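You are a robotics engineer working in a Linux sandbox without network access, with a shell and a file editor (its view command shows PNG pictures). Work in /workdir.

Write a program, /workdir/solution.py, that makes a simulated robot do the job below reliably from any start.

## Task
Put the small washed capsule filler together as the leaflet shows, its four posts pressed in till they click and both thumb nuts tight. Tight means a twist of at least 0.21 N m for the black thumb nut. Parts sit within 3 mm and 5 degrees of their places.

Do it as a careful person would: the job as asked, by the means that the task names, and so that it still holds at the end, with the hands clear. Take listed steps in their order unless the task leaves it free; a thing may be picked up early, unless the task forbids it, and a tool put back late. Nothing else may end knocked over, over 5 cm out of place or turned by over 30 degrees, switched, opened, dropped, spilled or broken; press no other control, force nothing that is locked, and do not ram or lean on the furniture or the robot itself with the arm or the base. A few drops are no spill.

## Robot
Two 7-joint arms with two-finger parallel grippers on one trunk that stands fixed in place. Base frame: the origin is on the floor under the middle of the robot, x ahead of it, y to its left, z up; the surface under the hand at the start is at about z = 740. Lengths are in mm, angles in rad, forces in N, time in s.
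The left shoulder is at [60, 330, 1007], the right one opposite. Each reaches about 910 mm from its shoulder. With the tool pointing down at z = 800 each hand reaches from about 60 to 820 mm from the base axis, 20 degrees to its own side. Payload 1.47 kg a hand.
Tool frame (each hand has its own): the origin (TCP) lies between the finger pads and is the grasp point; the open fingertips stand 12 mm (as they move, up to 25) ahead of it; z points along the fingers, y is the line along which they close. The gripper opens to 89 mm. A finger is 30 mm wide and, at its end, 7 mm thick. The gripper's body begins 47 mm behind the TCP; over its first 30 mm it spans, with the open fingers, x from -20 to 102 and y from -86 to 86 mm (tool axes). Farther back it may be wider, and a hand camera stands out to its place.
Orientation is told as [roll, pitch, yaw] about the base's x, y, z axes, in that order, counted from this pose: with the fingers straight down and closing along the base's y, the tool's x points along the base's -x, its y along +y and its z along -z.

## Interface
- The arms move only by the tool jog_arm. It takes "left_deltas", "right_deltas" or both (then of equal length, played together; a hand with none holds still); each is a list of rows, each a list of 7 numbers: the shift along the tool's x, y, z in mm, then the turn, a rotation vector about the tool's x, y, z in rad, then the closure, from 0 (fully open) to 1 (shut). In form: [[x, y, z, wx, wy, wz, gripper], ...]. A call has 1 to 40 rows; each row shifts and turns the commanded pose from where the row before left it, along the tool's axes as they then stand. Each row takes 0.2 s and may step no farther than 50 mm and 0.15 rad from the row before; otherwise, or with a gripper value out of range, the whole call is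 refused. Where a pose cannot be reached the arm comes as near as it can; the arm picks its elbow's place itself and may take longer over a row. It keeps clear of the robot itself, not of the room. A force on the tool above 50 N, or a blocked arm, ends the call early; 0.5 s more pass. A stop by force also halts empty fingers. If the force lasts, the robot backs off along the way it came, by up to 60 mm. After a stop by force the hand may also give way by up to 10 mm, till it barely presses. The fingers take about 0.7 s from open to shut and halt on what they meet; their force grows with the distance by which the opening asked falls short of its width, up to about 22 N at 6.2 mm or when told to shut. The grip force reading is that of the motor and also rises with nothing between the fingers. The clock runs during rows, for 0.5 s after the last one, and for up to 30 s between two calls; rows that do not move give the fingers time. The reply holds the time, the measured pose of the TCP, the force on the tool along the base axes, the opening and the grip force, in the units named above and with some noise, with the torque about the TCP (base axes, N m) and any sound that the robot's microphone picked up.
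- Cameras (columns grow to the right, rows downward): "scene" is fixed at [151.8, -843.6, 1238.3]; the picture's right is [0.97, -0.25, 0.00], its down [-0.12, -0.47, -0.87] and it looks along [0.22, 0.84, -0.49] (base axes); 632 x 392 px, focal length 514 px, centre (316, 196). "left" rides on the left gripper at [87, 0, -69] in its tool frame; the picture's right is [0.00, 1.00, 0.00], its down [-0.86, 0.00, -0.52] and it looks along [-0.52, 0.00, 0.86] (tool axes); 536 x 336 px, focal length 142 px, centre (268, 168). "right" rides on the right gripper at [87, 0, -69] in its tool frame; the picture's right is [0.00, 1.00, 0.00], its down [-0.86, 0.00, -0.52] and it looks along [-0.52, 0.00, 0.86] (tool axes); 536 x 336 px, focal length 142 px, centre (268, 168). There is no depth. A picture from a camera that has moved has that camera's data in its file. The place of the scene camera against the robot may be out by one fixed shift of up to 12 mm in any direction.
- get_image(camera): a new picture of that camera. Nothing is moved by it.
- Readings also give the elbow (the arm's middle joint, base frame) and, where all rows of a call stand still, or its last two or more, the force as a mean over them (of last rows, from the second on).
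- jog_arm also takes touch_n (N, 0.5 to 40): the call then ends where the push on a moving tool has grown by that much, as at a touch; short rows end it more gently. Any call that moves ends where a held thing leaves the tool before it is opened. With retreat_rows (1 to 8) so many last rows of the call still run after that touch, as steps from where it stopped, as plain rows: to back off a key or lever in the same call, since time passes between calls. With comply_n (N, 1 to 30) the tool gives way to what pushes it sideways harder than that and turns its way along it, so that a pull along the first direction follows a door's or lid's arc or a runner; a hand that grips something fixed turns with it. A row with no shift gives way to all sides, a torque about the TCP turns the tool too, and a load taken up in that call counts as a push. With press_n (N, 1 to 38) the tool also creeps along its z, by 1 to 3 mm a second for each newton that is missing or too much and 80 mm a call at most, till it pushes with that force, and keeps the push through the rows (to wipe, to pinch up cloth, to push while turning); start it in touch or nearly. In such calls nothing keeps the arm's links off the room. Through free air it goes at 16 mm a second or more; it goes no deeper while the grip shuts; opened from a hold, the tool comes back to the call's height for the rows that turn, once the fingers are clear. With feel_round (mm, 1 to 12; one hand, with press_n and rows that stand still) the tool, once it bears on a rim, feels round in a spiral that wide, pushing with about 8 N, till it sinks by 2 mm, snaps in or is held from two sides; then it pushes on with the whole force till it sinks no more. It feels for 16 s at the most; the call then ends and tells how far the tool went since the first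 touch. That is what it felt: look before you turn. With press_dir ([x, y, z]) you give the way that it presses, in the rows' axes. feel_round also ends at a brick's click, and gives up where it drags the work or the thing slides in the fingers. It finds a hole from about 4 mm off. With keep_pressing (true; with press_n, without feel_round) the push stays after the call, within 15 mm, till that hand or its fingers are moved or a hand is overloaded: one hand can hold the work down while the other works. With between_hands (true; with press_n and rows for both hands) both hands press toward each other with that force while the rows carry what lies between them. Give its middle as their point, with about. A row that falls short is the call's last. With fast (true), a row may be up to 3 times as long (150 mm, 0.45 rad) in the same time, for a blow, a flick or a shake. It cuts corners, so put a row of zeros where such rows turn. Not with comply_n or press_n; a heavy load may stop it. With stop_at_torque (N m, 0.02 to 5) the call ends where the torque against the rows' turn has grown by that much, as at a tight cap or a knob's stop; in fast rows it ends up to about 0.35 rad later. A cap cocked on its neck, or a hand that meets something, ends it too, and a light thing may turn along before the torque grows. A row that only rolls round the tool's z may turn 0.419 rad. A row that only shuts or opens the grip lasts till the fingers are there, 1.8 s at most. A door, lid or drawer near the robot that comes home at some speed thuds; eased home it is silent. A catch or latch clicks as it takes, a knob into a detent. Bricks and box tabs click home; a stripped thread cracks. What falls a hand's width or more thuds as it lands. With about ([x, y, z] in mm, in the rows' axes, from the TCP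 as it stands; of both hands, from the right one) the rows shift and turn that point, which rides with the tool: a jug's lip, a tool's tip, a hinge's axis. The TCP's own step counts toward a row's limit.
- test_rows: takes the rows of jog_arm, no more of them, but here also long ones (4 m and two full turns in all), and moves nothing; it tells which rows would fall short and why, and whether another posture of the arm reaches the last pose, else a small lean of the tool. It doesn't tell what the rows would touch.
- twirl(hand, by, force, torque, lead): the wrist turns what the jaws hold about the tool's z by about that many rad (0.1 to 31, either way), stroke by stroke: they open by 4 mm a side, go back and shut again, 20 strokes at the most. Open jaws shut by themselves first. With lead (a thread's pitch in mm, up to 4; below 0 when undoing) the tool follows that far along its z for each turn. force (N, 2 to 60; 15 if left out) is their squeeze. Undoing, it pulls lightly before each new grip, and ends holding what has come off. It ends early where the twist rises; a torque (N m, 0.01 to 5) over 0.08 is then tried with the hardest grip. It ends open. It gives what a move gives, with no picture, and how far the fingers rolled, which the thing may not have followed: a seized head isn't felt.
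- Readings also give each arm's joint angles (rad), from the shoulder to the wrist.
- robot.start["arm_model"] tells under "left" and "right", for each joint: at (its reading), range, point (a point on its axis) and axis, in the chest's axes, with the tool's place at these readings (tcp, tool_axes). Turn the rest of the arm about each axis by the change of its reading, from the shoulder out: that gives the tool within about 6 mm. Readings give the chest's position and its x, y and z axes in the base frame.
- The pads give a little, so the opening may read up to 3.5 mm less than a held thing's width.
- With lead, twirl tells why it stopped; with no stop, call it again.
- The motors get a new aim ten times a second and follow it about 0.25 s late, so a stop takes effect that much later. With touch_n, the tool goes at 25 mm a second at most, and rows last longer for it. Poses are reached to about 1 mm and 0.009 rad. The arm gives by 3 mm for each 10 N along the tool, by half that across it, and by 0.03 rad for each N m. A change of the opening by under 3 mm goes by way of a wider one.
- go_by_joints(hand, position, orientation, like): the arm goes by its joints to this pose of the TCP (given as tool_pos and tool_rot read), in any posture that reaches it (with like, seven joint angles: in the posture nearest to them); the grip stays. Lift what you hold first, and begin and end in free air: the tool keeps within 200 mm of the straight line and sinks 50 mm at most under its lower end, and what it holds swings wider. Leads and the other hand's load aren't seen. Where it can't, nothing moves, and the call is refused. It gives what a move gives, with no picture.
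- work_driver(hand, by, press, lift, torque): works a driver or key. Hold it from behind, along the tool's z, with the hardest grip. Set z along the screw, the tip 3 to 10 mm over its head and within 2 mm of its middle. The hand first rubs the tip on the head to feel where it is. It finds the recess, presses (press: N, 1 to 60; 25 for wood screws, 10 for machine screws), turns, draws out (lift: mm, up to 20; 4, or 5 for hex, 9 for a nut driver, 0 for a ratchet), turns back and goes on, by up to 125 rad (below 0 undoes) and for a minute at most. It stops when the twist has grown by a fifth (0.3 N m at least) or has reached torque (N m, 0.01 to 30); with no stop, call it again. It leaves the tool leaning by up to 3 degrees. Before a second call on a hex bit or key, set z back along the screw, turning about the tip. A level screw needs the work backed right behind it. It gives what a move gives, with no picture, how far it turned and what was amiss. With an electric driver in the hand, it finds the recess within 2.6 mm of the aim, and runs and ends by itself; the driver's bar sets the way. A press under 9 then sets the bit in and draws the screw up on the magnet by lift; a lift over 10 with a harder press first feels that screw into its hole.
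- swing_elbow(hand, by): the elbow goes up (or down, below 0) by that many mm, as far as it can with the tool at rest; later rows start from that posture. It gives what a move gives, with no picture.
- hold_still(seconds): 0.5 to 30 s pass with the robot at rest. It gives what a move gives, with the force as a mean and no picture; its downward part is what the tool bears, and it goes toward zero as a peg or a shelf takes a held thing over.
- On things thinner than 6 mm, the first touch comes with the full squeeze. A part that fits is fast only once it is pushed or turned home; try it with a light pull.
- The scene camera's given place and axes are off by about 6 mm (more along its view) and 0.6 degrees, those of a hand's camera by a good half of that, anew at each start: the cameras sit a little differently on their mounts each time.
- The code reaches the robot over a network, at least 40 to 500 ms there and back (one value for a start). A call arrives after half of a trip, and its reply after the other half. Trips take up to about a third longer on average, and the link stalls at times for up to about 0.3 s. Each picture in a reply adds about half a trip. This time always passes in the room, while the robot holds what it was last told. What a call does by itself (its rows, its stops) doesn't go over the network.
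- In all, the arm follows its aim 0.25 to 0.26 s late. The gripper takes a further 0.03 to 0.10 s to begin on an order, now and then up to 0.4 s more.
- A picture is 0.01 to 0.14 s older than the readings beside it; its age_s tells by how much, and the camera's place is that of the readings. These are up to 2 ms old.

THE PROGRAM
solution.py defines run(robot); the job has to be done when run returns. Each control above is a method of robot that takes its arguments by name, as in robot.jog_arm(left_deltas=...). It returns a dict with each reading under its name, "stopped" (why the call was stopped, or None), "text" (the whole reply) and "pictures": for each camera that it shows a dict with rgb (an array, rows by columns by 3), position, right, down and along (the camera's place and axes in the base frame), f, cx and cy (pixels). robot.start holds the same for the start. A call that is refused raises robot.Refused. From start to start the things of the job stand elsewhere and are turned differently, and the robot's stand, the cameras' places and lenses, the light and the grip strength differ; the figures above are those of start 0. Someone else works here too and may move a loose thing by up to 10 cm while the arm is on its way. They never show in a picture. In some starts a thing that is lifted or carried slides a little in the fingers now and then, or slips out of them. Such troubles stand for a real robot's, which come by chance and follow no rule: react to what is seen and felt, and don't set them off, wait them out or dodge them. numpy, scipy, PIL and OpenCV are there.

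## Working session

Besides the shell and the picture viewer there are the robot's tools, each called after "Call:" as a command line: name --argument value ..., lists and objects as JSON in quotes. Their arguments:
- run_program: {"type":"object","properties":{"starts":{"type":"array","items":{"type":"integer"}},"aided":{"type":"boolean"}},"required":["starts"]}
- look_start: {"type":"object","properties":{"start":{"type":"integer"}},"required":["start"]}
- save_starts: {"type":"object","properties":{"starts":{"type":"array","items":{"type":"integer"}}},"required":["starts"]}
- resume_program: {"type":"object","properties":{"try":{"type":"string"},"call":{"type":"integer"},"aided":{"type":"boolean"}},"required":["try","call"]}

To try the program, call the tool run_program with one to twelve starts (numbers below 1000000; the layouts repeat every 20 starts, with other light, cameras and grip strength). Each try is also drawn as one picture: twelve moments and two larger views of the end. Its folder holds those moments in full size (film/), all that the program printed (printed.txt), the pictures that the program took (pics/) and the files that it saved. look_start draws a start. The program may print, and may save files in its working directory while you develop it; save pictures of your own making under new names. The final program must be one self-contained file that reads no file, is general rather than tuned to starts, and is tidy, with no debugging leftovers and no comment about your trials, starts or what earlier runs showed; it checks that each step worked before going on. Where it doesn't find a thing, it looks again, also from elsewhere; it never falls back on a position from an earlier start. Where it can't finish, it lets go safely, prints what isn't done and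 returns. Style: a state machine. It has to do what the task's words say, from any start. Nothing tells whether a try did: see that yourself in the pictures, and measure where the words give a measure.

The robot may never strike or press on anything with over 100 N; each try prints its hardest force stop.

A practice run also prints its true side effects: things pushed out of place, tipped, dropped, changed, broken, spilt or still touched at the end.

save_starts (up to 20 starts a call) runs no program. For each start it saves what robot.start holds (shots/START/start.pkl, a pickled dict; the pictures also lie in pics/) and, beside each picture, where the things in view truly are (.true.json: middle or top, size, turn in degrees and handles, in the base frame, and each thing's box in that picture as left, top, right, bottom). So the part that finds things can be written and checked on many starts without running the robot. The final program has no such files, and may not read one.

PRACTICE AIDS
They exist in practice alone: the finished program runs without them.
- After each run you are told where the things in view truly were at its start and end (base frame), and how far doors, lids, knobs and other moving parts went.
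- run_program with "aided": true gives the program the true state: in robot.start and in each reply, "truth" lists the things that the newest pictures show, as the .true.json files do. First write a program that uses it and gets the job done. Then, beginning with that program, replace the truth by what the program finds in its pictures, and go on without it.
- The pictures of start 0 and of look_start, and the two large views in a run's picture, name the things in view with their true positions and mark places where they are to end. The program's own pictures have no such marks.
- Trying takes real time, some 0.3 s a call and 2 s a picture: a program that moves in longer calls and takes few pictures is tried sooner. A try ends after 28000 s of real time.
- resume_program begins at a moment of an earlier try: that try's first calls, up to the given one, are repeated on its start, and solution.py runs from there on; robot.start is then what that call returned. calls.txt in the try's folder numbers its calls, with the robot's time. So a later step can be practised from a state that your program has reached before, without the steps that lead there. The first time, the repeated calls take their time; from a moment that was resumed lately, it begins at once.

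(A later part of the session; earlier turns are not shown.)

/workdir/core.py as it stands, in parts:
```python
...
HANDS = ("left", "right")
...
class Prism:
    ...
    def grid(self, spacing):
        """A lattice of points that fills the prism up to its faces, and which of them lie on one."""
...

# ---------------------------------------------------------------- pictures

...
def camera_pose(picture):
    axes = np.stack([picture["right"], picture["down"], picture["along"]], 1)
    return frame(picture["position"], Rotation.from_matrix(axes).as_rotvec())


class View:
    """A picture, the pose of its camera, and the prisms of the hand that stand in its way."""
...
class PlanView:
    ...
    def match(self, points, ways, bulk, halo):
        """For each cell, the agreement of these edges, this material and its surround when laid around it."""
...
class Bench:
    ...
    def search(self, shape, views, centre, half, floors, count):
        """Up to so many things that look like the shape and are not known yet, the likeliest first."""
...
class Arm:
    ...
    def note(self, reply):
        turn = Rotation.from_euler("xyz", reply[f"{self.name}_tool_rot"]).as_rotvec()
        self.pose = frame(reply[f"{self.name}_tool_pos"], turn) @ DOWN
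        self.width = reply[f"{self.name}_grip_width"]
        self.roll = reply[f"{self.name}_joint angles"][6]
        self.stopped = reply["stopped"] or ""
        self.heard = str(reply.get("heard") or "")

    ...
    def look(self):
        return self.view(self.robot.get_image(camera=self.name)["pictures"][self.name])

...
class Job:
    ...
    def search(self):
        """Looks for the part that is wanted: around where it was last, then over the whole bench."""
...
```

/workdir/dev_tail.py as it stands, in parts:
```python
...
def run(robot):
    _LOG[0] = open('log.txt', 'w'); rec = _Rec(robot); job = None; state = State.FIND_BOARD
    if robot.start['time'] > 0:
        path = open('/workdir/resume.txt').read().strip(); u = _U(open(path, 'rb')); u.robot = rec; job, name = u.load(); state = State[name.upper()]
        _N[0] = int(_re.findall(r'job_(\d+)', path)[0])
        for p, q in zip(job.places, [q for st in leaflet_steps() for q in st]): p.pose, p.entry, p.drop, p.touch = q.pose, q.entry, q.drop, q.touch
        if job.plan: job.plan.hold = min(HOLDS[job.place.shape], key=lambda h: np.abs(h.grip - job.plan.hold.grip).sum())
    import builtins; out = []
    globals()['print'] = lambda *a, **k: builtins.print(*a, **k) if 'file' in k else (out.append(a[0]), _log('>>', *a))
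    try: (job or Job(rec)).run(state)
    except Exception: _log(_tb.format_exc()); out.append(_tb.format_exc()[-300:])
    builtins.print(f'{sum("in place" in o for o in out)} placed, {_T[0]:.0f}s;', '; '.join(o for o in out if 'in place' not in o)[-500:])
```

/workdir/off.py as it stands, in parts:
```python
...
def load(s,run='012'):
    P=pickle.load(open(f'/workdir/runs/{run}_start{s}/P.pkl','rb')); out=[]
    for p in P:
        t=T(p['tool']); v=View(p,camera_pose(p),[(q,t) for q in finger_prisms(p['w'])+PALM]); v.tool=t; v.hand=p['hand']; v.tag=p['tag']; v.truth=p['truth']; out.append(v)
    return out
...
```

Call:
run_program --starts '[0,1,4]' --aided true

```text
start 0: the program ran to its end; ended at 288 s after 192 calls; force stops 0; side effects: none; picture: runs/014_start0/film.png
truly, at the start (base frame, mm): coil spring middle [447.0, -358.0, 750.0], turned -159.0 degrees; coil spring middle [452.0, -269.0, 762.0], turned 39.0 degrees; coil spring middle [574.0, -269.0, 750.0], turned -166.0 degrees; coil spring middle [344.0, 12.0, 762.0], turned -73.0 degrees; ejector plate middle [537.0, 313.0, 760.0], turned -17.0 degrees; long hole plate middle [285.0, 10.0, 770.0], turned -90.0 degrees; small middle plate middle [275.0, 235.0, 768.0], turned -90.0 degrees; small capping plate middle [377.0, 235.0, 769.0], turned -90.0 degrees; small guard frame middle [344.0, -374.0, 752.0], turned -135.0 degrees; steel washer middle [447.0, -155.0, 761.0], turned -90.0 degrees; steel washer middle [447.0, -195.0, 761.0], turned -90.0 degrees; small blue tamper middle [510.0, -215.0, 770.0], turned -90.0 degrees; white scraper card middle [525.0, 10.0, 779.0], turned -90.0 degrees; guide post middle [345.0, -155.0, 795.0], turned -90.0 degrees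; guide post middle [345.0, -195.0, 795.0], turned -90.0 degrees; guide post middle [345.0, -235.0, 795.0], turned -90.0 degrees
truly, at the end (base frame, mm): coil spring middle [447.0, -358.0, 750.0], turned -159.0 degrees; coil spring middle [452.0, -269.0, 762.0], turned 39.0 degrees; coil spring middle [574.0, -269.0, 750.0], turned -166.0 degrees; coil spring middle [344.0, 12.0, 762.0], turned -73.0 degrees; ejector plate middle [537.0, 313.0, 760.0], turned -17.0 degrees; long hole plate middle [285.0, 10.0, 770.0], turned -90.0 degrees; small middle plate middle [275.0, 235.0, 768.0], turned -90.0 degrees; small capping plate middle [377.0, 235.0, 769.0], turned -90.0 degrees; small guard frame middle [344.0, -374.0, 752.0], turned -135.0 degrees; steel washer middle [447.0, -155.0, 761.0], turned -90.0 degrees; steel washer middle [447.0, -195.0, 761.0], turned -90.0 degrees; small blue tamper middle [510.0, -215.0, 770.0], turned -90.0 degrees; white scraper card middle [525.0, 10.0, 779.0], turned -90.0 degrees; guide post middle [467.0, 70.0, 775.0], turned 17.0 degrees; guide post middle [345.0, -195.0, 795.0], turned -90.0 degrees; guide post middle [345.0, -235.0, 795.0], turned -90.0 degrees
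0 placed, 288s;  get hold of the post; the post is no longer where it was; pick: the fingers did not get hold of the post; approach: the post cannot be taken as it lies; approach: the post cannot be taken as it lies; approach: the post cannot be taken as it lies; approach: the post cannot be taken as it lies; not done: post, post, post, post, ejector plate, spring, spring, spring, spring, long plate, washer, washer, thumb nut, thumb nut, middle plate, capping plate, guard frame, scraper card, tamper, tightening

start 1: the program ran to its end; ended at 331 s after 229 calls; force stops 0; side effects: none; picture: runs/014_start1/film.png
truly, at the start (base frame, mm): coil spring middle [199.0, -177.0, 750.0], turned -77.0 degrees; coil spring middle [383.0, -323.0, 750.0], turned -165.0 degrees; coil spring middle [600.0, -201.0, 750.0], turned 17.0 degrees; coil spring middle [505.0, -266.0, 750.0], turned -138.0 degrees; ejector plate middle [480.0, 285.0, 772.0], turned -90.0 degrees; long hole plate middle [285.0, 60.0, 770.0], turned -90.0 degrees; small middle plate middle [275.0, 285.0, 768.0], turned -90.0 degrees; small capping plate middle [377.0, 285.0, 769.0], turned -90.0 degrees; small guard frame middle [270.0, -165.0, 770.0], turned -90.0 degrees; steel washer middle [447.0, -105.0, 761.0], turned -90.0 degrees; steel washer middle [447.0, -145.0, 761.0], turned -90.0 degrees; small blue tamper middle [510.0, -165.0, 770.0], turned -90.0 degrees; white scraper card middle [525.0, 60.0, 779.0], turned -90.0 degrees; guide post middle [345.0, -105.0, 795.0], turned -90.0 degrees; guide post middle [345.0, -145.0, 795.0], turned -90.0 degrees; guide post middle [345.0, -185.0, 795.0], turned -90.0 degrees
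truly, at the end (base frame, mm): coil spring middle [199.0, -177.0, 750.0], turned -77.0 degrees; coil spring middle [383.0, -323.0, 750.0], turned -165.0 degrees; coil spring middle [600.0, -201.0, 750.0], turned 17.0 degrees; coil spring middle [505.0, -266.0, 750.0], turned -138.0 degrees; ejector plate middle [480.0, 285.0, 772.0], turned -90.0 degrees; long hole plate middle [285.0, 60.0, 770.0], turned -90.0 degrees; small middle plate middle [275.0, 285.0, 768.0], turned -90.0 degrees; small capping plate middle [377.0, 285.0, 769.0], turned -90.0 degrees; small guard frame middle [270.0, -165.0, 770.0], turned -90.0 degrees; steel washer middle [447.0, -105.0, 761.0], turned -90.0 degrees; steel washer middle [447.0, -145.0, 761.0], turned -90.0 degrees; small blue tamper middle [510.0, -165.0, 770.0], turned -90.0 degrees; white scraper card middle [525.0, 60.0, 779.0], turned -90.0 degrees; guide post middle [463.0, 130.0, 802.0], turned -74.0 degrees; guide post middle [345.0, -145.0, 795.0], turned -90.0 degrees; guide post middle [345.0, -185.0, 795.0], turned -90.0 degrees
1 placed, 331s; of the post; pick: the fingers did not get hold of the post; pick: the fingers did not get hold of the post; pick: the fingers did not get hold of the post; pick: the fingers did not get hold of the post; pick: the fingers did not get hold of the post; pick: the fingers did not get hold of the post; not done: post, post, post, ejector plate, spring, spring, spring, spring, long plate, washer, washer, thumb nut, thumb nut, middle plate, capping plate, guard frame, scraper card, tamper, tightening

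start 4: the program ran to its end; ended at 586 s after 440 calls; force stops 0; side effects: none; picture: runs/014_start4/film.png
truly, at the start (base frame, mm): coil spring middle [446.0, 144.0, 762.0], turned 118.0 degrees; coil spring middle [312.0, 201.0, 747.0], turned 93.0 degrees; coil spring middle [508.0, -47.0, 762.0], turned 48.0 degrees; coil spring middle [435.0, -20.0, 762.0], turned -88.0 degrees; ejector plate middle [580.0, 335.0, 772.0], turned -90.0 degrees; long hole plate middle [385.0, 110.0, 770.0], turned -90.0 degrees; small middle plate middle [375.0, 335.0, 768.0], turned -90.0 degrees; small capping plate middle [477.0, 335.0, 769.0], turned -90.0 degrees; small guard frame middle [370.0, -115.0, 770.0], turned -90.0 degrees; small blue tamper middle [610.0, -115.0, 770.0], turned -90.0 degrees; white scraper card middle [625.0, 110.0, 779.0], turned -90.0 degrees; guide post middle [445.0, -55.0, 795.0], turned -90.0 degrees; guide post middle [445.0, -95.0, 795.0], turned -90.0 degrees; guide post middle [445.0, -135.0, 795.0], turned -90.0 degrees; guide post middle [445.0, -175.0, 795.0], turned -90.0 degrees; black thumb nut middle [299.0, -131.0, 748.0], turned 2.0 degrees
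truly, at the end (base frame, mm): coil spring middle [446.0, 144.0, 762.0], turned 118.0 degrees; coil spring middle [312.0, 201.0, 747.0], turned 93.0 degrees; coil spring middle [508.0, -47.0, 762.0], turned 48.0 degrees; coil spring middle [435.0, -20.0, 762.0], turned -88.0 degrees; ejector plate middle [595.0, 540.0, 748.0], turned -90.0 degrees; long hole plate middle [385.0, 110.0, 770.0], turned -90.0 degrees; small middle plate middle [375.0, 335.0, 768.0], turned -90.0 degrees; small capping plate middle [477.0, 335.0, 769.0], turned -90.0 degrees; small guard frame middle [370.0, -115.0, 770.0], turned -90.0 degrees; steel washer middle [547.0, -95.0, 761.0], turned -90.0 degrees; small blue tamper middle [610.0, -115.0, 770.0], turned -90.0 degrees; white scraper card middle [625.0, 110.0, 779.0], turned -90.0 degrees; guide post middle [569.0, 178.0, 802.0], turned -58.0 degrees; guide post middle [536.0, 181.0, 775.0], turned -44.0 degrees; guide post middle [536.0, 37.0, 802.0], turned -74.0 degrees; black thumb nut middle [299.0, -131.0, 748.0], turned 2.0 degrees
4 placed, 586s; seat: the post does not go in; set_down: the ejector plate left the fingers; not done: ejector plate, spring, spring, spring, spring, long plate, washer, washer, thumb nut, thumb nut, middle plate, capping plate, guard frame, scraper card, tamper, tightening
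```

```bash
cd /workdir; sed -n '/CHOOSE/,$p' runs/014_start0/log.txt | cut -c1-230 | head -90
```

```text
[83 117s] CHOOSE  cpu104
[83 117s] APPROACH post cpu104
[84 117s]   plan right direct hold 0 open 24 wind [2.12 2.1 ] goal [462.68  80.14 758.06]
[86 122s]     jog r 6  [ 344.2 -242.1  861.2] [ 0.01  0.   -1.57] F [0.7 0.1 0.7] M 0.05 w 39.5 
[88 124s]     jog r 5  [ 345.6 -159.1  880.9] [-0.01  0.   -1.57] F [ 0.3 -0.2 -0.5] M 0.02 w 39.5 
[89 124s]   confirm True post m1.04 [ 345.06 -153.73  793.67] yaw0.4 tilt1.5 err[ 0.06  1.27 -1.33] true tilt 0
[90 124s]   plan right direct hold 0 open 24 wind [2.11 2.1 ] goal [462.68  80.14 758.06]
[90 124s] PICK post cpu105
[91 126s]     jog r 2  [ 344.2 -155.   870.2] [ 0.    0.03 -1.57] F [ 0.3 -0.5  0.8] M -0.02 w 23.6 
[92 127s]     jog r 1  [ 345.  -155.5  869.8] [ 0.    0.03 -1.57] F [-0.6  0.1 -0.2] M -0.02 w 23.6 
[93 130s]     jog r 12 {'touch_n': 4} [ 343.3 -154.1  833.6] [ 0.    0.03 -1.57] F [ 0.2  0.6 -0.7] M 0.01 w 23.6 
[94 131s]     jog r 1  [ 345.4 -155.9  833.5] [ 0.    0.03 -1.57] F [0.2 0.3 0.1] M -0.02 w 23.6 
[95 132s]     jog r 1  [ 345.6 -154.7  834.6] [ 0.    0.03 -1.57] F [ 0.7  0.9 -0.5] M -0.01 w 23.6 
[96 133s]     jog r 2  [ 345.5 -154.7  834.6] [ 0.    0.03 -1.57] F [-0.7  0.4 -0.8] M -0.01 w 10.1 
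[97 134s]     jog r 4  [ 345.4 -154.6  861.8] [ 0.    0.03 -1.57] F [-0.1 -0.2 -1.9] M 0.01 w 10.1 
[97 134s] CARRY post cpu105
[98 137s]     jog r 9  [460.2  80.9 880.4] [-0.    0.   -1.31] F [ 0.2  0.2 -0.6] M 0.0 w 10.1 
[99 137s]   load shift [ -0.22  -0.34 -12.28] [-0.73  3.87  0.21] post m0.24 [459.87  80.52 851.74] yaw-75.0 tilt4.0 err[-1.13  0.52 10.74] true tilt 2 | before err[-0.91  0.83 -1.54] true tilt 2
[99 137s]   base [444.95  10.35 751.86] -0.0 moved 0.3 m1.34
[99 137s] SEAT post cpu105
[100 139s]     jog r 3  [463.9  85.1 851.4] [-0.01 -0.07 -1.3 ] F [-2.5  0.  10.2] M 0.03 w 10.1 
[101 140s]     jog r 2  [463.5  85.3 849.8] [-0.01 -0.06 -1.3 ] F [-2.1  1.8 16.5] M -0.03 w 10.1 
[102 141s]     jog r 1  [463.4  82.1 844.4] [-0.01 -0.07 -1.31] F [-2.   0.4 15.3] M -0.02 w 10.1 
[103 142s]     jog r 1  [463.6  82.  844.4] [-0.01 -0.07 -1.31] F [-1.   1.1 15.5] M 0.02 w 10.1 
[104 142s]     jog r 1  [463.3  82.2 844.3] [-0.01 -0.07 -1.31] F [ 0.4  0.  13.7] M 0.02 w 10.1 
[105 143s]     jog r 1  [463.1  81.8 844.4] [-0.01 -0.07 -1.31] F [ 0.8  1.  12.7] M -0.01 w 10.1 
[106 144s]     jog r 1  [463.2  81.8 844.4] [-0.01 -0.07 -1.3 ] F [ 0.7  1.  11.3] M 0.02 w 10.1 
[107 146s]     jog r 8 {'touch_n': 5} [463.4  81.5 844.5] [-0.01 -0.07 -1.3 ] F [-0.2  0.4  0.9] M -0.03 w 10.1 {'stopped': 'stopped in row 3 (right hand): the force on the tool changed by as much as was asked; the '}
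[108 163s]     jog r 3 {'press_n': 7, 'feel_round': 4} [462.6  81.3 839.4] [-0.02 -0.07 -1.29] F [-2.   0.5  4.2] M -0.03 w 10.1 {'the right tool went since the first touch': '[0.0, 1.3, -5.1]'}
[109 164s]     jog r 6 {'touch_n': 5} [462.4  81.6 838.4] [-0.02 -0.07 -1.29] F [ 0.7 -0.1 -1. ] M 0.0 w 10.1 {'stopped': 'stopped in row 4 (right hand): the force on the tool changed by as much as was asked; the '}
[110 172s]     jog r 3 {'press_n': 7, 'feel_round': 4} [464.4  79.1 832.1] [-0.02 -0.08 -1.28] F [0.5 0.4 1.4] M 0.04 w 10.1 {'stopped': 'stopped in row 3 (right hand): it sank and bears again, or is held from two sides; the com',
[111 174s]     jog r 2 {'touch_n': 5} [464.3  79.6 831.8] [-0.02 -0.08 -1.27] F [-0.4 -0.4  3.1] M -0.02 w 10.1 
[112 175s]     jog r 5 {'press_n': 12} [463.1  84.  826.7] [-0.02 -0.08 -1.27] F [-1.3  4.2  7.1] M -0.03 w 10.1 
[113 177s]     jog r 5 {'press_n': 15} [465.5  79.  809.7] [-0.02 -0.08 -1.28] F [ 0.5  1.  -0.2] M 0.0 w 10.1 
[114 179s]     jog r 5 {'press_n': 19} [464.8  80.9 796.5] [-0.02 -0.08 -1.28] F [-2.6 -2.4 15.9] M -0.03 w 10.1 
[115 180s]     jog r 9 {'touch_n': 3} [464.6  80.5 796.9] [-0.02 -0.08 -1.28] F [-1.4  0.7  1.1] M 0.03 w 10.1 {'stopped': 'stopped in row 2 (right hand): the force on the tool changed by as much as was asked; the '}
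[116 181s]     jog r 2  [464.4  79.4 796.8] [-0.02 -0.08 -1.28] F [-1.  -0.7  0.8] M 0.02 w 17.8 
[117 183s]     jog r 5  [466.5  79.3 838.2] [-0.02 -0.08 -1.28] F [0.  0.4 0.7] M 0.03 w 17.8 
[118 184s]     jog r 3  [462.   79.3 905.5] [-0.02 -0.08 -1.28] F [ 0.  -0.2 -0.2] M 0.0 w 17.8 
[118 184s] CHECK post cpu105
[119 184s]   base [444.77   9.98 751.86] -0.18 moved 0.4 m1.27
[121 187s]     jog r 3  [486.1  -6.1 884.1] [ 0.   -0.   -1.31] F [0.  0.3 0.7] M -0.02 w 17.8 
[124 190s]     jog r 3  [416.   41.7 878.1] [-0.01  0.   -1.31] F [-0.8 -0.5  0.3] M 0.01 w 17.8 
[125 190s]   seen False post m0.05 [460.43  79.73 801.49] yaw-0.2 tilt0.3  off [-2.56 -0.19 -0.07]
[125 190s] MISHAP the post is not in its place
[125 190s] >> check: the post is not in its place
[125 190s] RECOVER post cpu107
[125 190s] CHOOSE post cpu107
[125 190s] APPROACH post cpu107
[126 190s]   plan right direct hold 0 open 24 wind [2.1  2.11] goal [462.99  79.92 758.06]
[128 192s]     jog r 2  [458.2  -9.8 869.1] [ 0.01 -0.   -1.57] F [-1.   0.2  0.2] M 0.02 w 39.6 
[130 194s]     jog r 3  [463.8  77.8 886.8] [-0.    0.   -1.31] F [-0.7  0.2  1. ] M -0.02 w 39.6 
[131 194s]   cand post m0.44 [459.46  70.93 806.56] yaw0.2 tilt2.1 
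[131 194s]   confirm True post m0.44 [459.46  70.93 806.56] yaw0.2 tilt2.1 
[132 194s]   plan right direct hold 0 open 24 wind [2.11 2.11] goal [462.99  79.92 758.06]
[132 194s] PICK post cpu110
[133 199s]     jog r 3  [457.9  73.6 883.9] [ 0.02 -0.03 -1.31] F [-0.8  0.5  0.4] M 0.01 w 24.2 
[134 200s]     jog r 1  [457.6  73.3 882.5] [ 0.02 -0.03 -1.31] F [-0.4  0.  -0.7] M 0.02 w 24.2 
[135 203s]     jog r 12 {'touch_n': 4} [457.7  72.3 846.1] [ 0.02 -0.03 -1.31] F [-0.5  0.   0.4] M 0.0 w 24.2 
[136 204s]     jog r 2  [457.9  72.2 846.3] [ 0.03 -0.03 -1.31] F [0.1 0.2 0.6] M -0.01 w 0.0 
[137 206s]     jog r 2  [457.9  72.2 846.3] [ 0.03 -0.03 -1.31] F [-0.8 -0.3  0.6] M 0.01 w 23.7 
[137 206s] MISHAP the fingers did not get hold of the post
[137 206s] >> pick: the fingers did not get hold of the post
[137 206s] RECOVER post cpu110
[138 207s]     jog r 5  [458.   73.  886.7] [ 0.03 -0.03 -1.31] F [ 0.3 -0.7 -0.7] M 0.01 w 23.7 
[139 208s]     jog r 1  [459.   71.1 891.9] [ 0.03 -0.03 -1.31] F [ 0.1  0.7 -0.1] M -0.03 w 23.7 
[139 208s] CHOOSE post cpu110
[139 208s] APPROACH post cpu110
[140 208s]   plan right direct hold 0 open 24 wind [1.59 1.58] goal [462.99  79.92 758.06]
[142 210s]     jog r 3  [502.2  -6.1 887.9] [-0.    0.   -1.05] F [ 0.5 -0.7  0.3] M -0.01 w 39.9 
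[143 212s]     jog r 2  [505.5 -10.7 872. ] [-0.    0.   -1.05] F [-0.1  0.5  0.1] M 0.05 w 39.9 
[145 214s]     jog r 3  [457.6  75.1 892.7] [ 0.   -0.03 -0.78] F [-0.3  0.5  0.1] M -0.03 w 39.9 
[146 214s]   cand post m0.60 [464.65  54.98 802.9 ] yaw7.5 tilt7.5 
[146 214s]   confirm True post m0.60 [464.65  54.98 802.9 ] yaw7.5 tilt7.5 
[147 214s]   plan right direct hold 0 open 24 wind [1.6  1.58] goal [462.99  79.92 758.06]
[147 214s] PICK post cpu114
[148 219s]     jog r 2  [459.4  62.4 876.8] [-0.03 -0.13 -0.78] F [ 0.1  0.5 -0.5] M -0.04 w 24.2 
[149 220s]     jog r 1  [459.6  63.7 879.5] [-0.03 -0.13 -0.78] F [-0.7 -0.4  0.2] M 0.0 w 24.2 
[150 223s]     jog r 13 {'touch_n': 4} [461.4  57.8 844. ] [-0.03 -0.13 -0.78] F [ 0.5 -0.2  0.4] M 0.04 w 24.2 
[151 224s]     jog r 1  [462.   60.  842.4] [-0.03 -0.13 -0.79] F [ 0.7 -0.1  0.4] M -0.03 w 24.2 
[152 226s]     jog r 2  [461.9  60.  842.4] [-0.03 -0.13 -0.79] F [-0.8 -0.8 -0.2] M 0.03 w 0.3 
[153 227s]     jog r 2  [461.9  60.  842.4] [-0.03 -0.13 -0.79] F [ 0.4 -0.5 -0.2] M -0.02 w 24.0 
[153 227s] MISHAP the fingers did not get hold of the post
[153 227s] >> pick: the fingers did not get hold of the post
[153 227s] RECOVER post cpu114
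[154 228s]     jog r 5  [461.6  59.1 881.4] [-0.03 -0.13 -0.79] F [0.2 0.1 0.4] M 0.02 w 24.0 
[155 229s]     jog r 1  [462.9  59.9 888.5] [-0.03 -0.13 -0.79] F [ 0.   0.  -0.4] M -0.01 w 24.0 
[155 229s] CHOOSE post cpu114
[155 229s] APPROACH post cpu114
[156 229s]   plan right direct hold 0 open 24 wind [2.13 2.11] goal [462.99  79.92 758.06]
```

```bash
cd /workdir; cat > rec.py <<'E'
# offline access to recorded runs
import pickle, glob, re, sys, numpy as np, cv2, core
from core import *
from off import draw
from viz import grid
np.set_printoptions(suppress=True,linewidth=200,precision=2)
SH={s.name:s for s in vars(core).values() if isinstance(s,Shape)}
class U(pickle.Unpickler):
    def persistent_load(s,i): return SH[i[1]] if i[0]=='shape' else getattr(core,i[1]) if i[0]=='class' else None
class Run:
    def __init__(s,name):
        s.dir=glob.glob(f'/workdir/runs/{name}')[0]; s.calls=[]; f=open(s.dir+'/rec.pkl','rb')
        while True:
            try: s.calls.append(pickle.load(f))
            except Exception: break
        s.log=open(s.dir+'/log.txt').read().splitlines()
        m=re.match(r'\[(\d+)',s.log[0]); s.first=int(m.group(1))
        s.jobs=sorted(int(re.findall(r'job_(\d+)',p)[0]) for p in glob.glob(s.dir+'/job_*.pkl'))
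    def call(s,n): return s.calls[n-s.first]
    def job(s,n):
        k=max([j for j in s.jobs if j<=n] or [s.jobs[0]]); return U(open(f'{s.dir}/job_{k}.pkl','rb')).load()[0]
    def view(s,n,job=None):
        name,k,r=s.call(n); job=job or s.job(n); c=k['camera']; p=dict(r['pictures'][c]); p['rgb']=cv2.imdecode(p['rgb'],1)
        if c=='scene': return View(p,camera_pose(p))
        arm=job.arms[HANDS.index(c)]; m=n
        while not (c+'_tool_pos' in s.call(m)[2]): m-=1
        arm.note(s.call(m)[2]); v=arm.view(p); v.tool=arm.pose; v.width=arm.width; v.rgb=p['rgb']; t=r.get('truth'); v.truth=t['things'] if isinstance(t,dict) else t
        return v
    def images(s): return [i+s.first for i,c in enumerate(s.calls) if c[0]=='get_image']
    def lines(s,pat): return [(int(re.match(r'\[(\d+)',l).group(1)),l) for l in s.log if re.search(pat,l) and l.startswith('[')]
E
cat > L <<'E'
#!/bin/sh
# L run [from] [to] [pattern to drop]
awk -v a="${2:-0}" -v b="${3:-99999}" '{n=substr($1,2)+0; if ($1 !~ /^\[/ || (n>=a && n<=b)) print}' /workdir/runs/$1/log.txt | grep -v "${4:-zzzz}" | sed 's/  */ /g; s/\[ /[/g; s/ \]/]/g; s/stopped in row/row/; s/the force on the tool changed by as much as was asked.*/TOUCH/; s/ true tilt/ tt/g; s/ cpu[0-9]*//' | cut -c1-200
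E
chmod +x L
grep -h "load shift\|seen" runs/014_start*/log.txt | cut -c1-220
python3 - <<'E'
from rec import *
ims=[]
for nm in ['014_start0','014_start1','014_start4']:
    R=Run(nm)
    for n,l in R.lines('load shift')[:2]:
        v=R.view(n); ims.append(v.rgb[100:336,168:368])
grid(ims,cols=3,scale=2.6)
E
```

```text
[99 137s]   load shift [ -0.22  -0.34 -12.28] [-0.73  3.87  0.21] post m0.24 [459.87  80.52 851.74] yaw-75.0 tilt4.0 err[-1.13  0.52 10.74] true tilt 2 | before err[-0.91  0.83 -1.54] true tilt 2
[125 190s]   seen False post m0.05 [460.43  79.73 801.49] yaw-0.2 tilt0.3  off [-2.56 -0.19 -0.07]
[89 129s]   load shift [ 0.22 -0.01  0.87] [-0.61 -2.61 -0.06] post m0.47 [463.02 130.47 836.85] yaw-104.4 tilt2.7 err[ 0.02 -0.53 -2.15] true tilt 0 | before err[-0.02 -0.74 -1.28] true tilt 0
[97 142s]   seen True post m0.66 [462.65 129.53 801.02] yaw0.2 tilt0.4 err[-0.35 -0.47 -0.98] true tilt 0 off [-0.07 -0.26 -0.64]
[152 172s]   load shift [ -0.53  -0.45 -11.99] [-0.51  1.31 -0.01] post m0.22 [563.69 181.07 851.95] yaw44.9 tilt1.1 err[ 0.69 -0.93 11.95] true tilt 0 | before err[ 0.03 -0.9  -0.04] true tilt 0
[167 252s]   load shift [ -0.18  -0.15 -12.6 ] [-0.26  2.52 -0.09] post m0.15 [564.05 179.99 850.96] yaw44.9 tilt2.2 err[-0.95 -2.01 22.96] true tilt 9 | before err[-0.84 -1.87 10.36] true tilt 9
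[183 272s]   seen True post m0.50 [569.45 178.59 801.25] yaw0.9 tilt0.2 err[ 0.45  0.59 -0.75] true tilt 0 off [0.18 0.55 1.28]
[199 288s]   load shift [0.16 0.05 1.02] [-0.59  1.07 -0.17] post m0.41 [534.07 178.64 839.54] yaw46.2 tilt1.4 err[ 1.07  0.64 -0.46] true tilt 2 | before err[1.22 0.72 0.56] true tilt 2
[217 340s]   seen True post m0.47 [535.04 176.55 799.38] yaw0.8 tilt0.2 err[-0.96 -4.45 24.38] true tilt 90 off [ 1.41 -0.46 -0.58]
[231 355s]   load shift [-0.27 -0.43 -8.47] [-0.25  1.68 -0.13] post m0.20 [572.41  39.2  846.52] yaw30.8 tilt1.9 err[-0.59 -0.8   7.52] true tilt 1 | before err[-1.06 -0.57 -0.96] true tilt 1
[245 376s]   seen True post m0.35 [572.51  38.24 800.89] yaw0.9 tilt0.2 err[ 0.51  0.24 -1.11] true tilt 0 off [-0.15 -0.06  0.92]
[260 391s]   load shift [ 0.13 -0.21 -0.86] [-0.28 -1.06 -0.11] post m0.45 [538.16  36.86 842.68] yaw31.1 tilt1.4  | before 
[268 401s]   seen True post m0.62 [536.4   37.45 800.08] yaw1.0 tilt0.6  off [ 0.14 -0.06  0.12]
```

View /workdir/v/a.png

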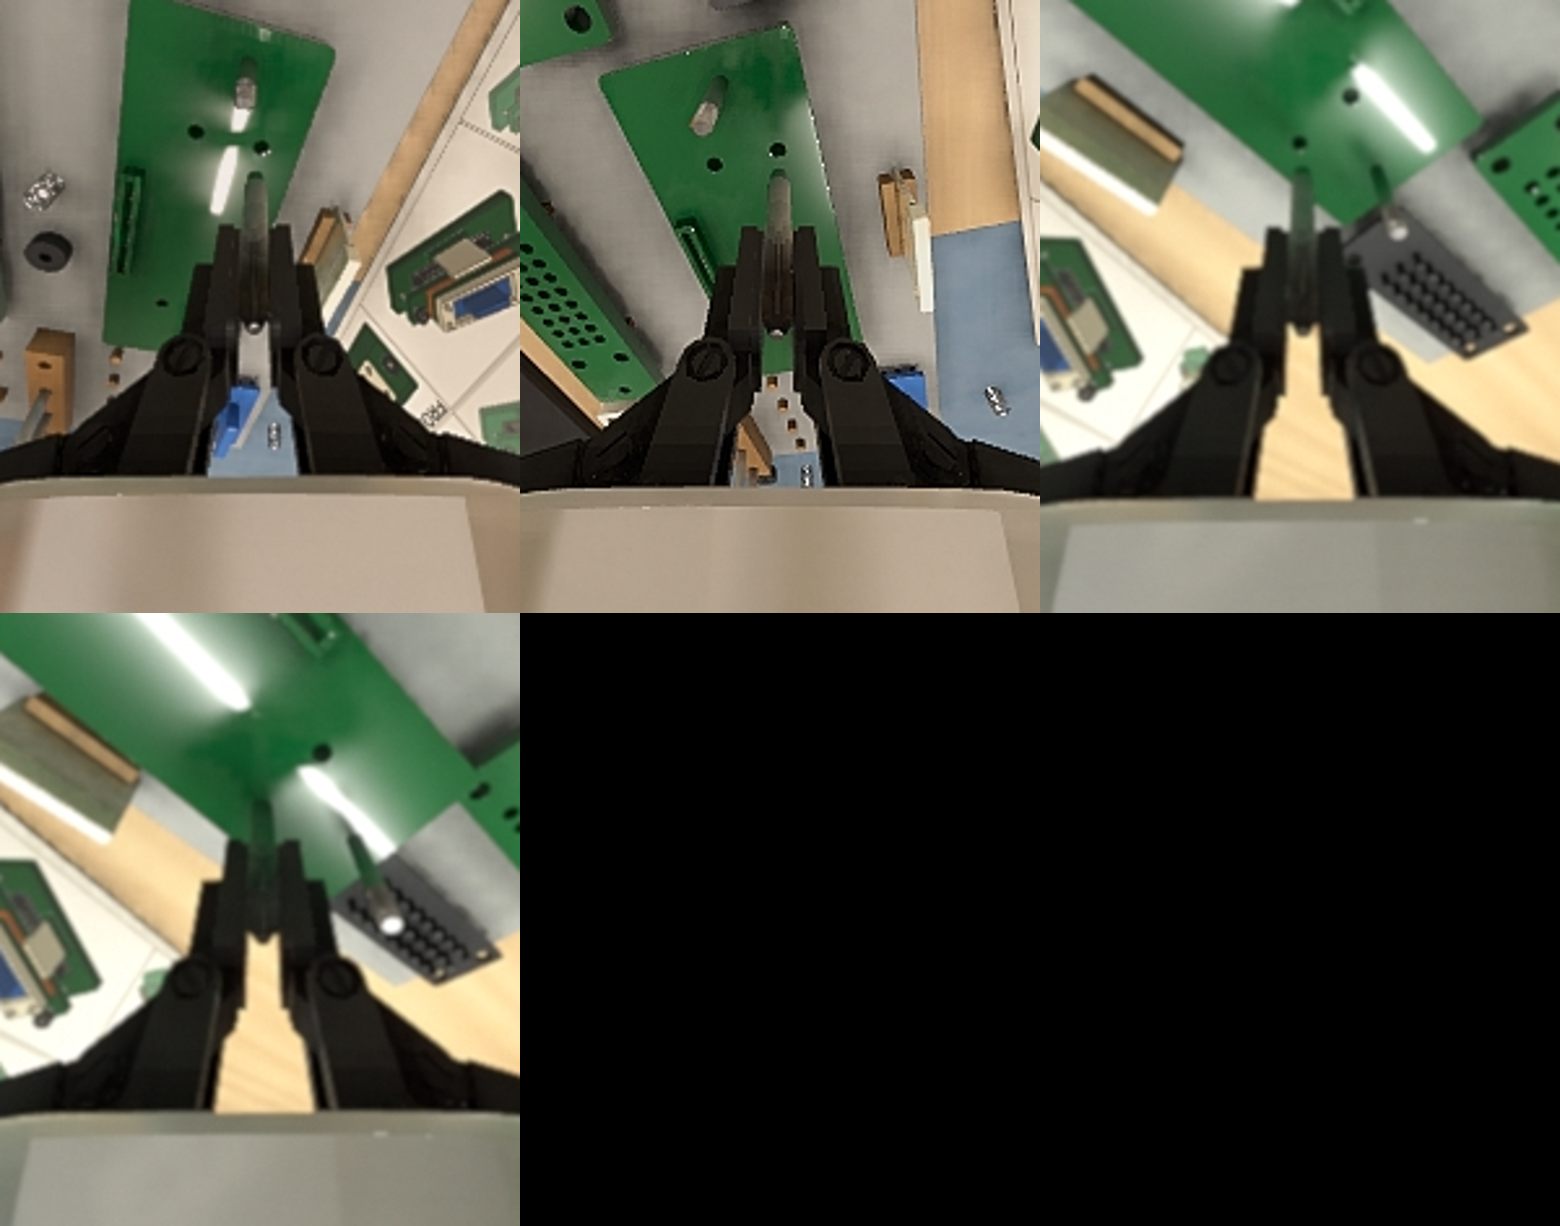

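```bash
cd /workdir; ./L 014_start1 74 135; echo; ./L 014_start4 268 999 | head -70
```

```text
[74 81s] jog r 4 [476.2 224.1 858.] [-0. 0. -1.83] F [0.5 0.1 0.8] M -0.04 w 88.9 
[75 81s] stock [385.04 60.21 739.96] leaflet [598.17 87.44 745.59] 0.16 bas1.37 lon1.59 mid1.62 cap1.58 eje1.09 gua1.31 tam0.97 scr0.37 pos0.83 pos0.86 pos0.81 pos0.67 was0.62 was0.71
[75 81s] cand thumb nut m1.34 [336.06 -302.36 748.36] yaw0.1 tilt0.0 
[75 81s] cand thumb nut m1.19 [280.51 -287.74 748.24] yaw13.2 tilt0.1 
[75 81s] cand thumb nut m0.72 [641.52 33.29 789.54] yaw8.4 tilt90.0 
[75 81s] cand thumb nut m0.64 [624.06 30.46 773.7] yaw-0.6 tilt0.1 
[75 81s] cand thumb nut m0.59 [170.37 -166.02 747.83] yaw11.8 tilt0.0 
[75 81s] cand spring m1.32 [198.96 -177.21 749.37] yaw-10.8 tilt0.1 err[-0.04 -0.21 -0.63] tt 0
[75 81s] cand spring m1.24 [383.33 -322.52 749.04] yaw-6.2 tilt0.1 err[0.33 0.48 -0.96] tt 0
[75 81s] cand spring m1.05 [600.06 -199.92 749.22] yaw10.6 tilt0.0 err[0.06 1.08 -0.78] tt 0
[75 81s] cand spring m1.03 [505.02 -265.31 750.08] yaw1.3 tilt0.1 err[0.02 0.69 0.08] tt 0
[75 81s] cand spring m0.63 [390.7 354.94 784.9] yaw-0.6 tilt90.0 
[75 81s] cand spring m0.62 [637.3 10.86 782.61] yaw5.5 tilt90.0 
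[75 81s] cand spring m0.60 [289.39 -87.97 782.36] yaw66.8 tilt90.1 
[75 81s] CHOOSE
[75 81s] APPROACH post
[76 81s] plan right direct hold 0 open 24 wind [2.77 2.68] goal [462.46 130.51 758.16]
[78 115s] jog r 12 [297.5 -180.8 868.4] [0.01 0. -2.1] F [-0.5 -0.3 0.4] M 0.0 w 40.4 
[80 117s] jog r 5 [346.1 -103.9 879.5] [-0. -0. -2.1] F [0. -0.7 0.8] M 0.01 w 40.4 
[81 117s] confirm True post m0.55 [344.73 -104.85 794.33] yaw-3.7 tilt0.5 err[-0.27 0.15 -0.67] tt 0
[82 117s] plan right direct hold 0 open 24 wind [2.76 2.68] goal [462.46 130.51 758.16]
[82 117s] PICK post
[83 119s] jog r 2 [344. -105.6 871.9] [0. -0.01 -2.09] F [-0.2 -0.6 -0.8] M 0.02 w 23.9 
[84 120s] jog r 1 [345.6 -104.3 871.1] [-0.01 -0.01 -2.1] F [-0.2 -0.5 -0.9] M 0.0 w 24.6 
[85 124s] jog r 13 {'touch_n': 4} [344.9 -103.8 834.3] [-0.01 -0.01 -2.1] F [-0.1 0.4 -0.8] M -0.04 w 24.1 
[86 125s] jog r 2 [345.3 -103.8 834.3] [-0.01 -0.01 -2.09] F [0. -0.2 -0.1] M -0.02 w 10.1 
[87 126s] jog r 4 [345. -104.1 860.7] [-0.01 -0. -2.09] F [0.2 0. -0.6] M 0.01 w 10.1 
[87 126s] CARRY post
[88 129s] jog r 9 [463.2 131.1 877.7] [0. 0. -1.82] F [-0.1 -0.7 -0.9] M 0.0 w 10.1 
[89 129s] load shift [0.22 -0.01 0.87] [-0.61 -2.61 -0.06] post m0.47 [463.02 130.47 836.85] yaw-104.4 tilt2.7 err[0.02 -0.53 -2.15] tt 0 | before err[-0.02 -0.74 -1.28] tt 0
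[89 129s] base [444.89 59.92 751.96] 0.09 moved 0.5 m1.41
[89 129s] SEAT post
[90 131s] jog r 2 [463.5 128.9 859.] [-0.01 0.05 -1.84] F [0.6 0.2 -0.7] M 0.0 w 10.1 
[91 132s] jog r 1 [462.2 128.8 858.] [-0.01 0.05 -1.83] F [-0.3 -0.1 -0.6] M 0.01 w 10.1 
[92 134s] jog r 9 {'touch_n': 5} [462.5 128.5 852.1] [-0.01 0.05 -1.83] F [-0.4 -0.2 0.6] M 0.02 w 10.1 {'stopped': 'row 7 (right hand): TOUCH
[93 138s] jog r 3 {'press_n': 7, 'feel_round': 4} [462.3 128.8 840.6] [-0. 0.06 -1.83] F [0.7 -0.1 0.5] M -0.04 w 10.1 {'stopped': 'row 3 (right hand): it sank and bears again, or is held from two sid
[94 139s] jog r 2 [462.3 128.8 840.6] [-0. 0.06 -1.83] F [1.1 0.9 0.5] M 0.0 w 18.0 
[95 141s] jog r 5 [462.4 128.8 880.8] [-0. 0.06 -1.83] F [0.4 0.5 0.7] M -0.04 w 18.0 
[96 142s] jog r 2 [462.4 128.3 905.8] [-0. 0.06 -1.83] F [0. -0.1 0.2] M -0.02 w 18.0 
[96 142s] CHECK post
[97 142s] base [445.02 59.71 751.96] 0.25 moved 0.2 m1.44
[97 142s] seen True post m0.66 [462.65 129.53 801.02] yaw0.2 tilt0.4 err[-0.35 -0.47 -0.98] tt 0 off [-0.07 -0.26 -0.64]
[97 142s] >> post in place
[97 142s] CHOOSE post
[97 142s] APPROACH post
[98 142s] plan right direct hold 0 open 24 wind [2.67 2.73] goal [426.71 129.63 758.16]
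[100 146s] jog r 10 [300. -221.8 883.9] [-0.01 0.01 -2.09] F [0. 0.3 -0.6] M -0.01 w 39.8 
[101 147s] jog r 2 [301.5 -221.3 870.] [0.01 -0.01 -2.09] F [-0.4 -0.4 -0.7] M -0.02 w 39.8 
[103 149s] jog r 5 [345.1 -143.7 879.9] [-0. -0. -2.09] F [0.4 0.6 -1.1] M 0.0 w 39.8 
[104 149s] confirm False post m0.86 [345.22 -144.57 795.41] yaw0.3 tilt0.2 err[0.22 0.43 0.41] tt 0
[104 149s] >> the post is no longer where it was
[104 149s] CHOOSE post
[104 149s] SEARCH post
[106 152s] jog r 8 [348.6 -282.3 875.4] [0.01 -0. -1.04] F [-0.2 -0.1 -0.1] M 0.03 w 39.8 
[107 154s] jog r 2 [349.6 -282.8 863.] [-0. 0. -1.05] F [-0.4 -0.8 -0.4] M -0.02 w 39.8 
[110 156s] jog r 5 [383.6 -130.9 875.3] [0. -0.01 -0.53] F [0.2 0.1 -0.2] M 0.03 w 39.8 
[111 158s] jog r 2 [382.4 -127.9 863.] [-0. 0. -0.52] F [-0.4 -1.5 0.3] M 0.03 w 39.8 
[112 158s] cand post m1.02 [295.37 -87.89 810.25] yaw4.5 tilt2.2 
[112 158s] cand post m0.74 [220.89 -216.25 751.3] yaw-111.5 tilt89.5 
[112 158s] cand post m0.64 [221.13 -167.17 752.02] yaw-114.9 tilt88.1 
[112 158s] cand post m0.63 [295.72 -166.44 815.84] yaw7.3 tilt12.0 
[112 158s] CHOOSE post
[112 158s] APPROACH post
[113 158s] plan right direct hold 0 open 24 wind [1.04 1.15] goal [426.71 129.63 758.16]
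[115 168s] jog r 1 [372.2 -132.6 877.5] [0.01 -0. -0.53] F [0.2 0.6 -0.1] M 0.01 w 39.8 
[117 169s] jog r 3 [297. -86.8 896.4] [-0.01 0.04 -0.26] F [-1.1 0.2 0.] M 0.01 w 39.8 
[118 169s] cand post m0.39 [292.61 -93.15 823.39] yaw-6.6 tilt8.6 
[118 169s] confirm True post m0.39 [292.61 -93.15 823.39] yaw-6.6 tilt8.6 
[119 169s] plan right direct hold 0 open 24 wind [1.76 1.68] goal [426.71 129.63 758.16]
[119 169s] PICK post
[120 177s] jog r 9 [290.3 -105.7 898.3] [0.09 0.13 -1.04] F [0.3 0.2 0.1] M -0.01 w 23.9 
[121 178s] jog r 1 [290.9 -104. 898.6] [0.09 0.11 -1.04] F [-0.2 0.9 -0.6] M 0.0 w 23.9 
[122 181s] jog r 12 {'touch_n': 4} [292.4 -98.7 863.1] [0.09 0.12 -1.04] F [0.3 0.2 -0.4] M 0.01 w 23.9 
[123 182s] jog r 2 [292.4 -98.7 863.1] [0.09 0.12 -1.04] F [0.3 0.1 -0.2] M 0.0 w 0.1 
[124 183s] jog r 2 [292.4 -98.8 863.1] [0.09 0.12 -1.04] F [-1.3 -0.2 -0.4] M 0.0 w 24.0 
[124 183s] MISHAP the fingers did not get hold of the post
[124 183s] >> pick: the fingers did not get hold of the post
[124 183s] RECOVER post
[125 185s] jog r 5 [291.5 -98.6 902.8] [0.1 0.12 -1.04] F [0.7 -1.1 0.1] M -0.01 w 24.0 
[126 186s] jog r 1 [292.7 -99.1 910.4] [0.1 0.12 -1.05] F [0.8 -0.1 -0.1] M -0.02 w 24.0 
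[126 186s] CHOOSE post
[126 186s] APPROACH post
[127 186s] plan right direct hold 0 open 24 wind [2.29 2.2] goal [426.71 129.63 758.16]
[129 188s] jog r 5 [292.1 -182. 890.9] [-0.01 0. -1.57] F [-0.6 0.9 0.3] M 0.0 w 39.9 
[131 190s] jog r 3 [291.6 -98.7 908.1] [0.02 0.15 -1.57] F [0.5 1.2 -0.8] M 0.02 w 39.9 
[132 190s] cand post m0.60 [292.31 -90.05 822.87] yaw-1.8 tilt4.4 
[132 190s] confirm True post m0.60 [292.31 -90.05 822.87] yaw-1.8 tilt4.4 
[133 190s] plan right direct hold 0 open 24 wind [2.37 2.46] goal [426.71 129.63 758.16]
[133 190s] PICK post
[134 195s] jog r 2 [288.5 -95.4 899.6] [0.05 0.06 -1.57] F [-0.8 -0.3 -0.2] M -0.02 w 23.9 
[135 196s] jog r 1 [289.5 -95. 898.6] [0.04 0.06 -1.57] F [1.1 0.3 0.3] M 0.0 w 23.9 

[268 401s] base [553.06 107.81 750.26] 0.97 moved 0.1 m1.16
[268 401s] seen True post m0.62 [536.4 37.45 800.08] yaw1.0 tilt0.6 off [0.14 -0.06 0.12]
[268 401s] >> post in place
[268 401s] CHOOSE post
[268 401s] APPROACH ejector plate
[269 401s] plan left VIA hold 0 open 72 wind [1.58 1.22] goal [634.85 540.08 738.26]
[271 405s] jog l 10 [557.8 420.1 857.3] [0. 0. 1.83] F [-0.1 0.2 0.6] M 0.03 w 72.0 
[273 406s] jog l 3 [579.1 334.9 810.9] [-0.11 -0.05 1.57] F [-0.9 -0.5 0.3] M 0.03 w 72.0 
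[274 406s] confirm True ejector plate m1.31 [580.34 335.9 766.11] yaw-0.4 tilt4.1 err[0.34 0.9 -5.89] tt 0
[275 406s] plan left VIA hold 0 open 72 wind [1.58 1.21] goal [634.85 540.08 738.26]
[275 406s] PICK ejector plate
[276 409s] jog l 2 [581.5 333.1 803.1] [0.02 -0.06 1.57] F [-0.7 0.3 0.6] M -0.01 w 72.0 
[277 411s] jog l 8 {'touch_n': 4} [580.6 334.5 780.3] [0.03 -0.07 1.56] F [-0.4 0.3 -0.9] M 0.03 w 72.0 
[278 413s] jog l 2 [580.9 334.6 780.7] [0.03 -0.07 1.56] F [0.4 0.5 -0.1] M -0.02 w 57.7 
[279 414s] jog l 4 [580.4 334.7 808.5] [0.03 -0.07 1.56] F [-0.4 -0.2 -0.7] M 0.0 w 57.7 
[279 414s] SET_DOWN ejector plate
[281 416s] jog l 7 [636. 540.2 811.] [0. -0. 1.56] F [1.3 -1.3 0.] M 0.03 w 57.7 
[282 418s] jog l 4 [634.3 539.1 777.] [-0. -0. 1.56] F [-0.4 -0.8 -1.1] M -0.01 w 57.7 
[283 420s] jog l 13 {'touch_n': 3} [634.6 539.8 764.1] [0. -0.01 1.56] F [0. 0. 0.] M 0.03 w 57.7 {'stopped': 'row 8 (left hand): TOUCH
[284 421s] jog l 2 [634.3 540.2 764.] [-0. -0. 1.56] F [-0.3 1. -0.2] M -0.02 w 66.1 
[285 422s] jog l 5 [634.3 538.7 803.4] [-0. -0. 1.56] F [0.3 0.2 0.] M 0.02 w 66.1 
[286 423s] jog l 1 [634.8 540.4 805.9] [-0. -0. 1.56] F [-0.9 -0.4 0.5] M 0.02 w 66.1 
[286 423s] CHOOSE ejector plate
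[286 423s] APPROACH ejector plate
[287 423s] plan left VIA hold 0 open 72 wind [1.21 1.19] goal [594.85 540.1 738.26]
[289 426s] jog l 3 [634.4 625.5 841.3] [0.01 0. 1.57] F [0.4 0.5 -1.] M 0.0 w 71.9 
[291 428s] jog l 3 [635.5 543. 803.4] [-0. -0. 1.56] F [-0.3 0.6 0.4] M -0.04 w 71.9 
[292 428s] confirm True ejector plate m1.44 [634.88 538.78 747.82] yaw-0.5 tilt0.1 err[-0.12 -0.22 -0.18] tt 0
[293 428s] plan left VIA hold 0 open 72 wind [1.21 1.19] goal [594.85 540.1 738.26]
[293 428s] PICK ejector plate
[294 430s] jog l 2 [633.6 539. 786.6] [-0. -0. 1.56] F [0.6 0.3 -0.3] M 0.01 w 71.9 
[295 431s] jog l 1 [634.7 538.2 785.2] [0. -0. 1.56] F [-0.5 -0.7 -1.] M -0.01 w 71.9 
[296 433s] jog l 8 {'touch_n': 4} [633.9 539.5 761.7] [-0. 0.01 1.56] F [-0.4 -0.4 0.8] M -0.03 w 71.9 
[297 434s] jog l 1 [633.9 539.5 761.9] [-0. 0.01 1.56] F [-0.7 -0.4 0.1] M 0.0 w 71.9 
[298 434s] jog l 1 [635.4 538.6 761.9] [-0. 0.01 1.56] F [0.5 0. 0.] M -0.03 w 71.9 
[299 436s] jog l 2 [635.5 538.7 762.] [-0.01 0.01 1.56] F [-1.3 -0.3 -0.6] M 0.0 w 57.9 
[300 438s] jog l 4 [635.6 538.8 788.5] [-0. 0.01 1.56] F [-0.2 0.9 -1.] M 0.04 w 57.9 
[300 438s] SET_DOWN ejector plate
[302 440s] jog l 7 [595. 539.5 776.9] [-0. -0. 1.56] F [0.5 -0.5 -0.2] M -0.01 w 57.9 
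[303 442s] jog l 13 {'touch_n': 3} [595.3 540.3 762.5] [-0. 0. 1.56] F [1.1 0.3 -0.2] M 0.0 w 57.9 {'stopped': 'row 10 (left hand): TOUCH
[304 443s] jog l 2 [594.3 540.1 762.4] [-0. 0. 1.56] F [0.3 0.3 -0.1] M -0.02 w 66.0 
[305 445s] jog l 5 [593.9 541.2 802.9] [-0. 0. 1.56] F [0.4 0.1 0.3] M -0.01 w 66.0 
[306 446s] jog l 1 [595.1 539.5 804.1] [-0. 0. 1.56] F [-0.1 0.5 0.4] M -0.03 w 66.0 
[306 446s] CHOOSE ejector plate
[306 446s] APPROACH ejector plate
[307 446s] plan left VIA hold 0 open 72 wind [1.19 1.21] goal [634.85 540.08 738.26]
[309 447s] jog l 3 [571.6 623.3 837.9] [0. 0. 1.83] F [0.1 -1.1 0.] M 0.02 w 72.0 
[311 449s] jog l 3 [596.6 541.9 806.5] [-0. -0. 1.57] F [0.5 0.7 0.2] M 0.02 w 72.0 
[312 449s] confirm True ejector plate m1.40 [594.65 540.08 747.88] yaw-0.5 tilt0.2 err[-0.35 0.08 -0.12] tt 0
[313 449s] plan left VIA hold 0 open 72 wind [1.19 1.16] goal [554.85 540.12 738.26]
[313 449s] PICK ejector plate
[314 452s] jog l 2 [594.4 539.4 786.] [-0. 0. 1.56] F [0. -0.1 -0.7] M -0.01 w 72.0 
[315 453s] jog l 1 [594.5 539.5 786.] [-0. 0. 1.56] F [-0.2 -0.8 0.4] M 0.02 w 72.0 
[316 454s] jog l 1 [594.1 540.3 785.] [-0. 0. 1.56] F [0.7 0.1 -0.3] M 0.04 w 72.0 
[317 456s] jog l 8 {'touch_n': 4} [594.8 541. 762.6] [-0. 0. 1.56] F [-0.6 0.8 -0.4] M 0.01 w 72.0 
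[318 457s] jog l 2 [595.1 540.1 762.9] [-0. 0. 1.56] F [-0.2 -0.9 0.2] M 0.01 w 58.0 
[319 458s] jog l 4 [595.3 540.8 789.4] [-0. 0. 1.56] F [-0.2 -0.3 -0.8] M -0.01 w 58.0 
[319 458s] SET_DOWN ejector plate
[321 460s] jog l 7 [554.9 540.4 776.3] [0. -0. 1.56] F [-0.2 0.2 -0.4] M -0.01 w 58.0 
[322 463s] jog l 13 {'touch_n': 3} [554.9 539.9 763.4] [0. 0. 1.56] F [0.5 -0.7 0.9] M 0.01 w 58.0 {'stopped': 'row 10 (left hand): TOUCH
[323 464s] jog l 2 [554.3 540.9 763.5] [0. 0. 1.56] F [-0.2 0.1 -0.4] M 0.01 w 65.9 
[324 466s] jog l 5 [554.4 539.2 802.3] [0. 0. 1.56] F [0.5 0.5 0.1] M -0.01 w 65.9 
[325 466s] jog l 1 [554.5 541. 804.8] [0. 0. 1.56] F [0.7 0.2 -0.4] M 0.0 w 65.9 
[325 466s] CHOOSE ejector plate
[325 466s] APPROACH ejector plate
[326 466s] plan left VIA hold 0 open 72 wind [1.16 1.19] goal [594.85 540.1 738.26]
[328 468s] jog l 3 [531.7 624.8 839.4] [-0. -0. 1.83] F [-0.4 0.4 -1.1] M -0.02 w 72.0 
[330 469s] jog l 3 [555.3 538.6 806.3] [0.01 0. 1.56] F [-0.1 0. -0.2] M 0.0 w 72.0 
[331 469s] confirm True ejector plate m1.38 [554.84 540.45 749.03] yaw-0.8 tilt0.6 err[-0.16 0.45 1.03] tt 0
[332 469s] plan left VIA hold 0 open 72 wind [1.15 1.12] goal [514.85 540.14 738.26]
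```

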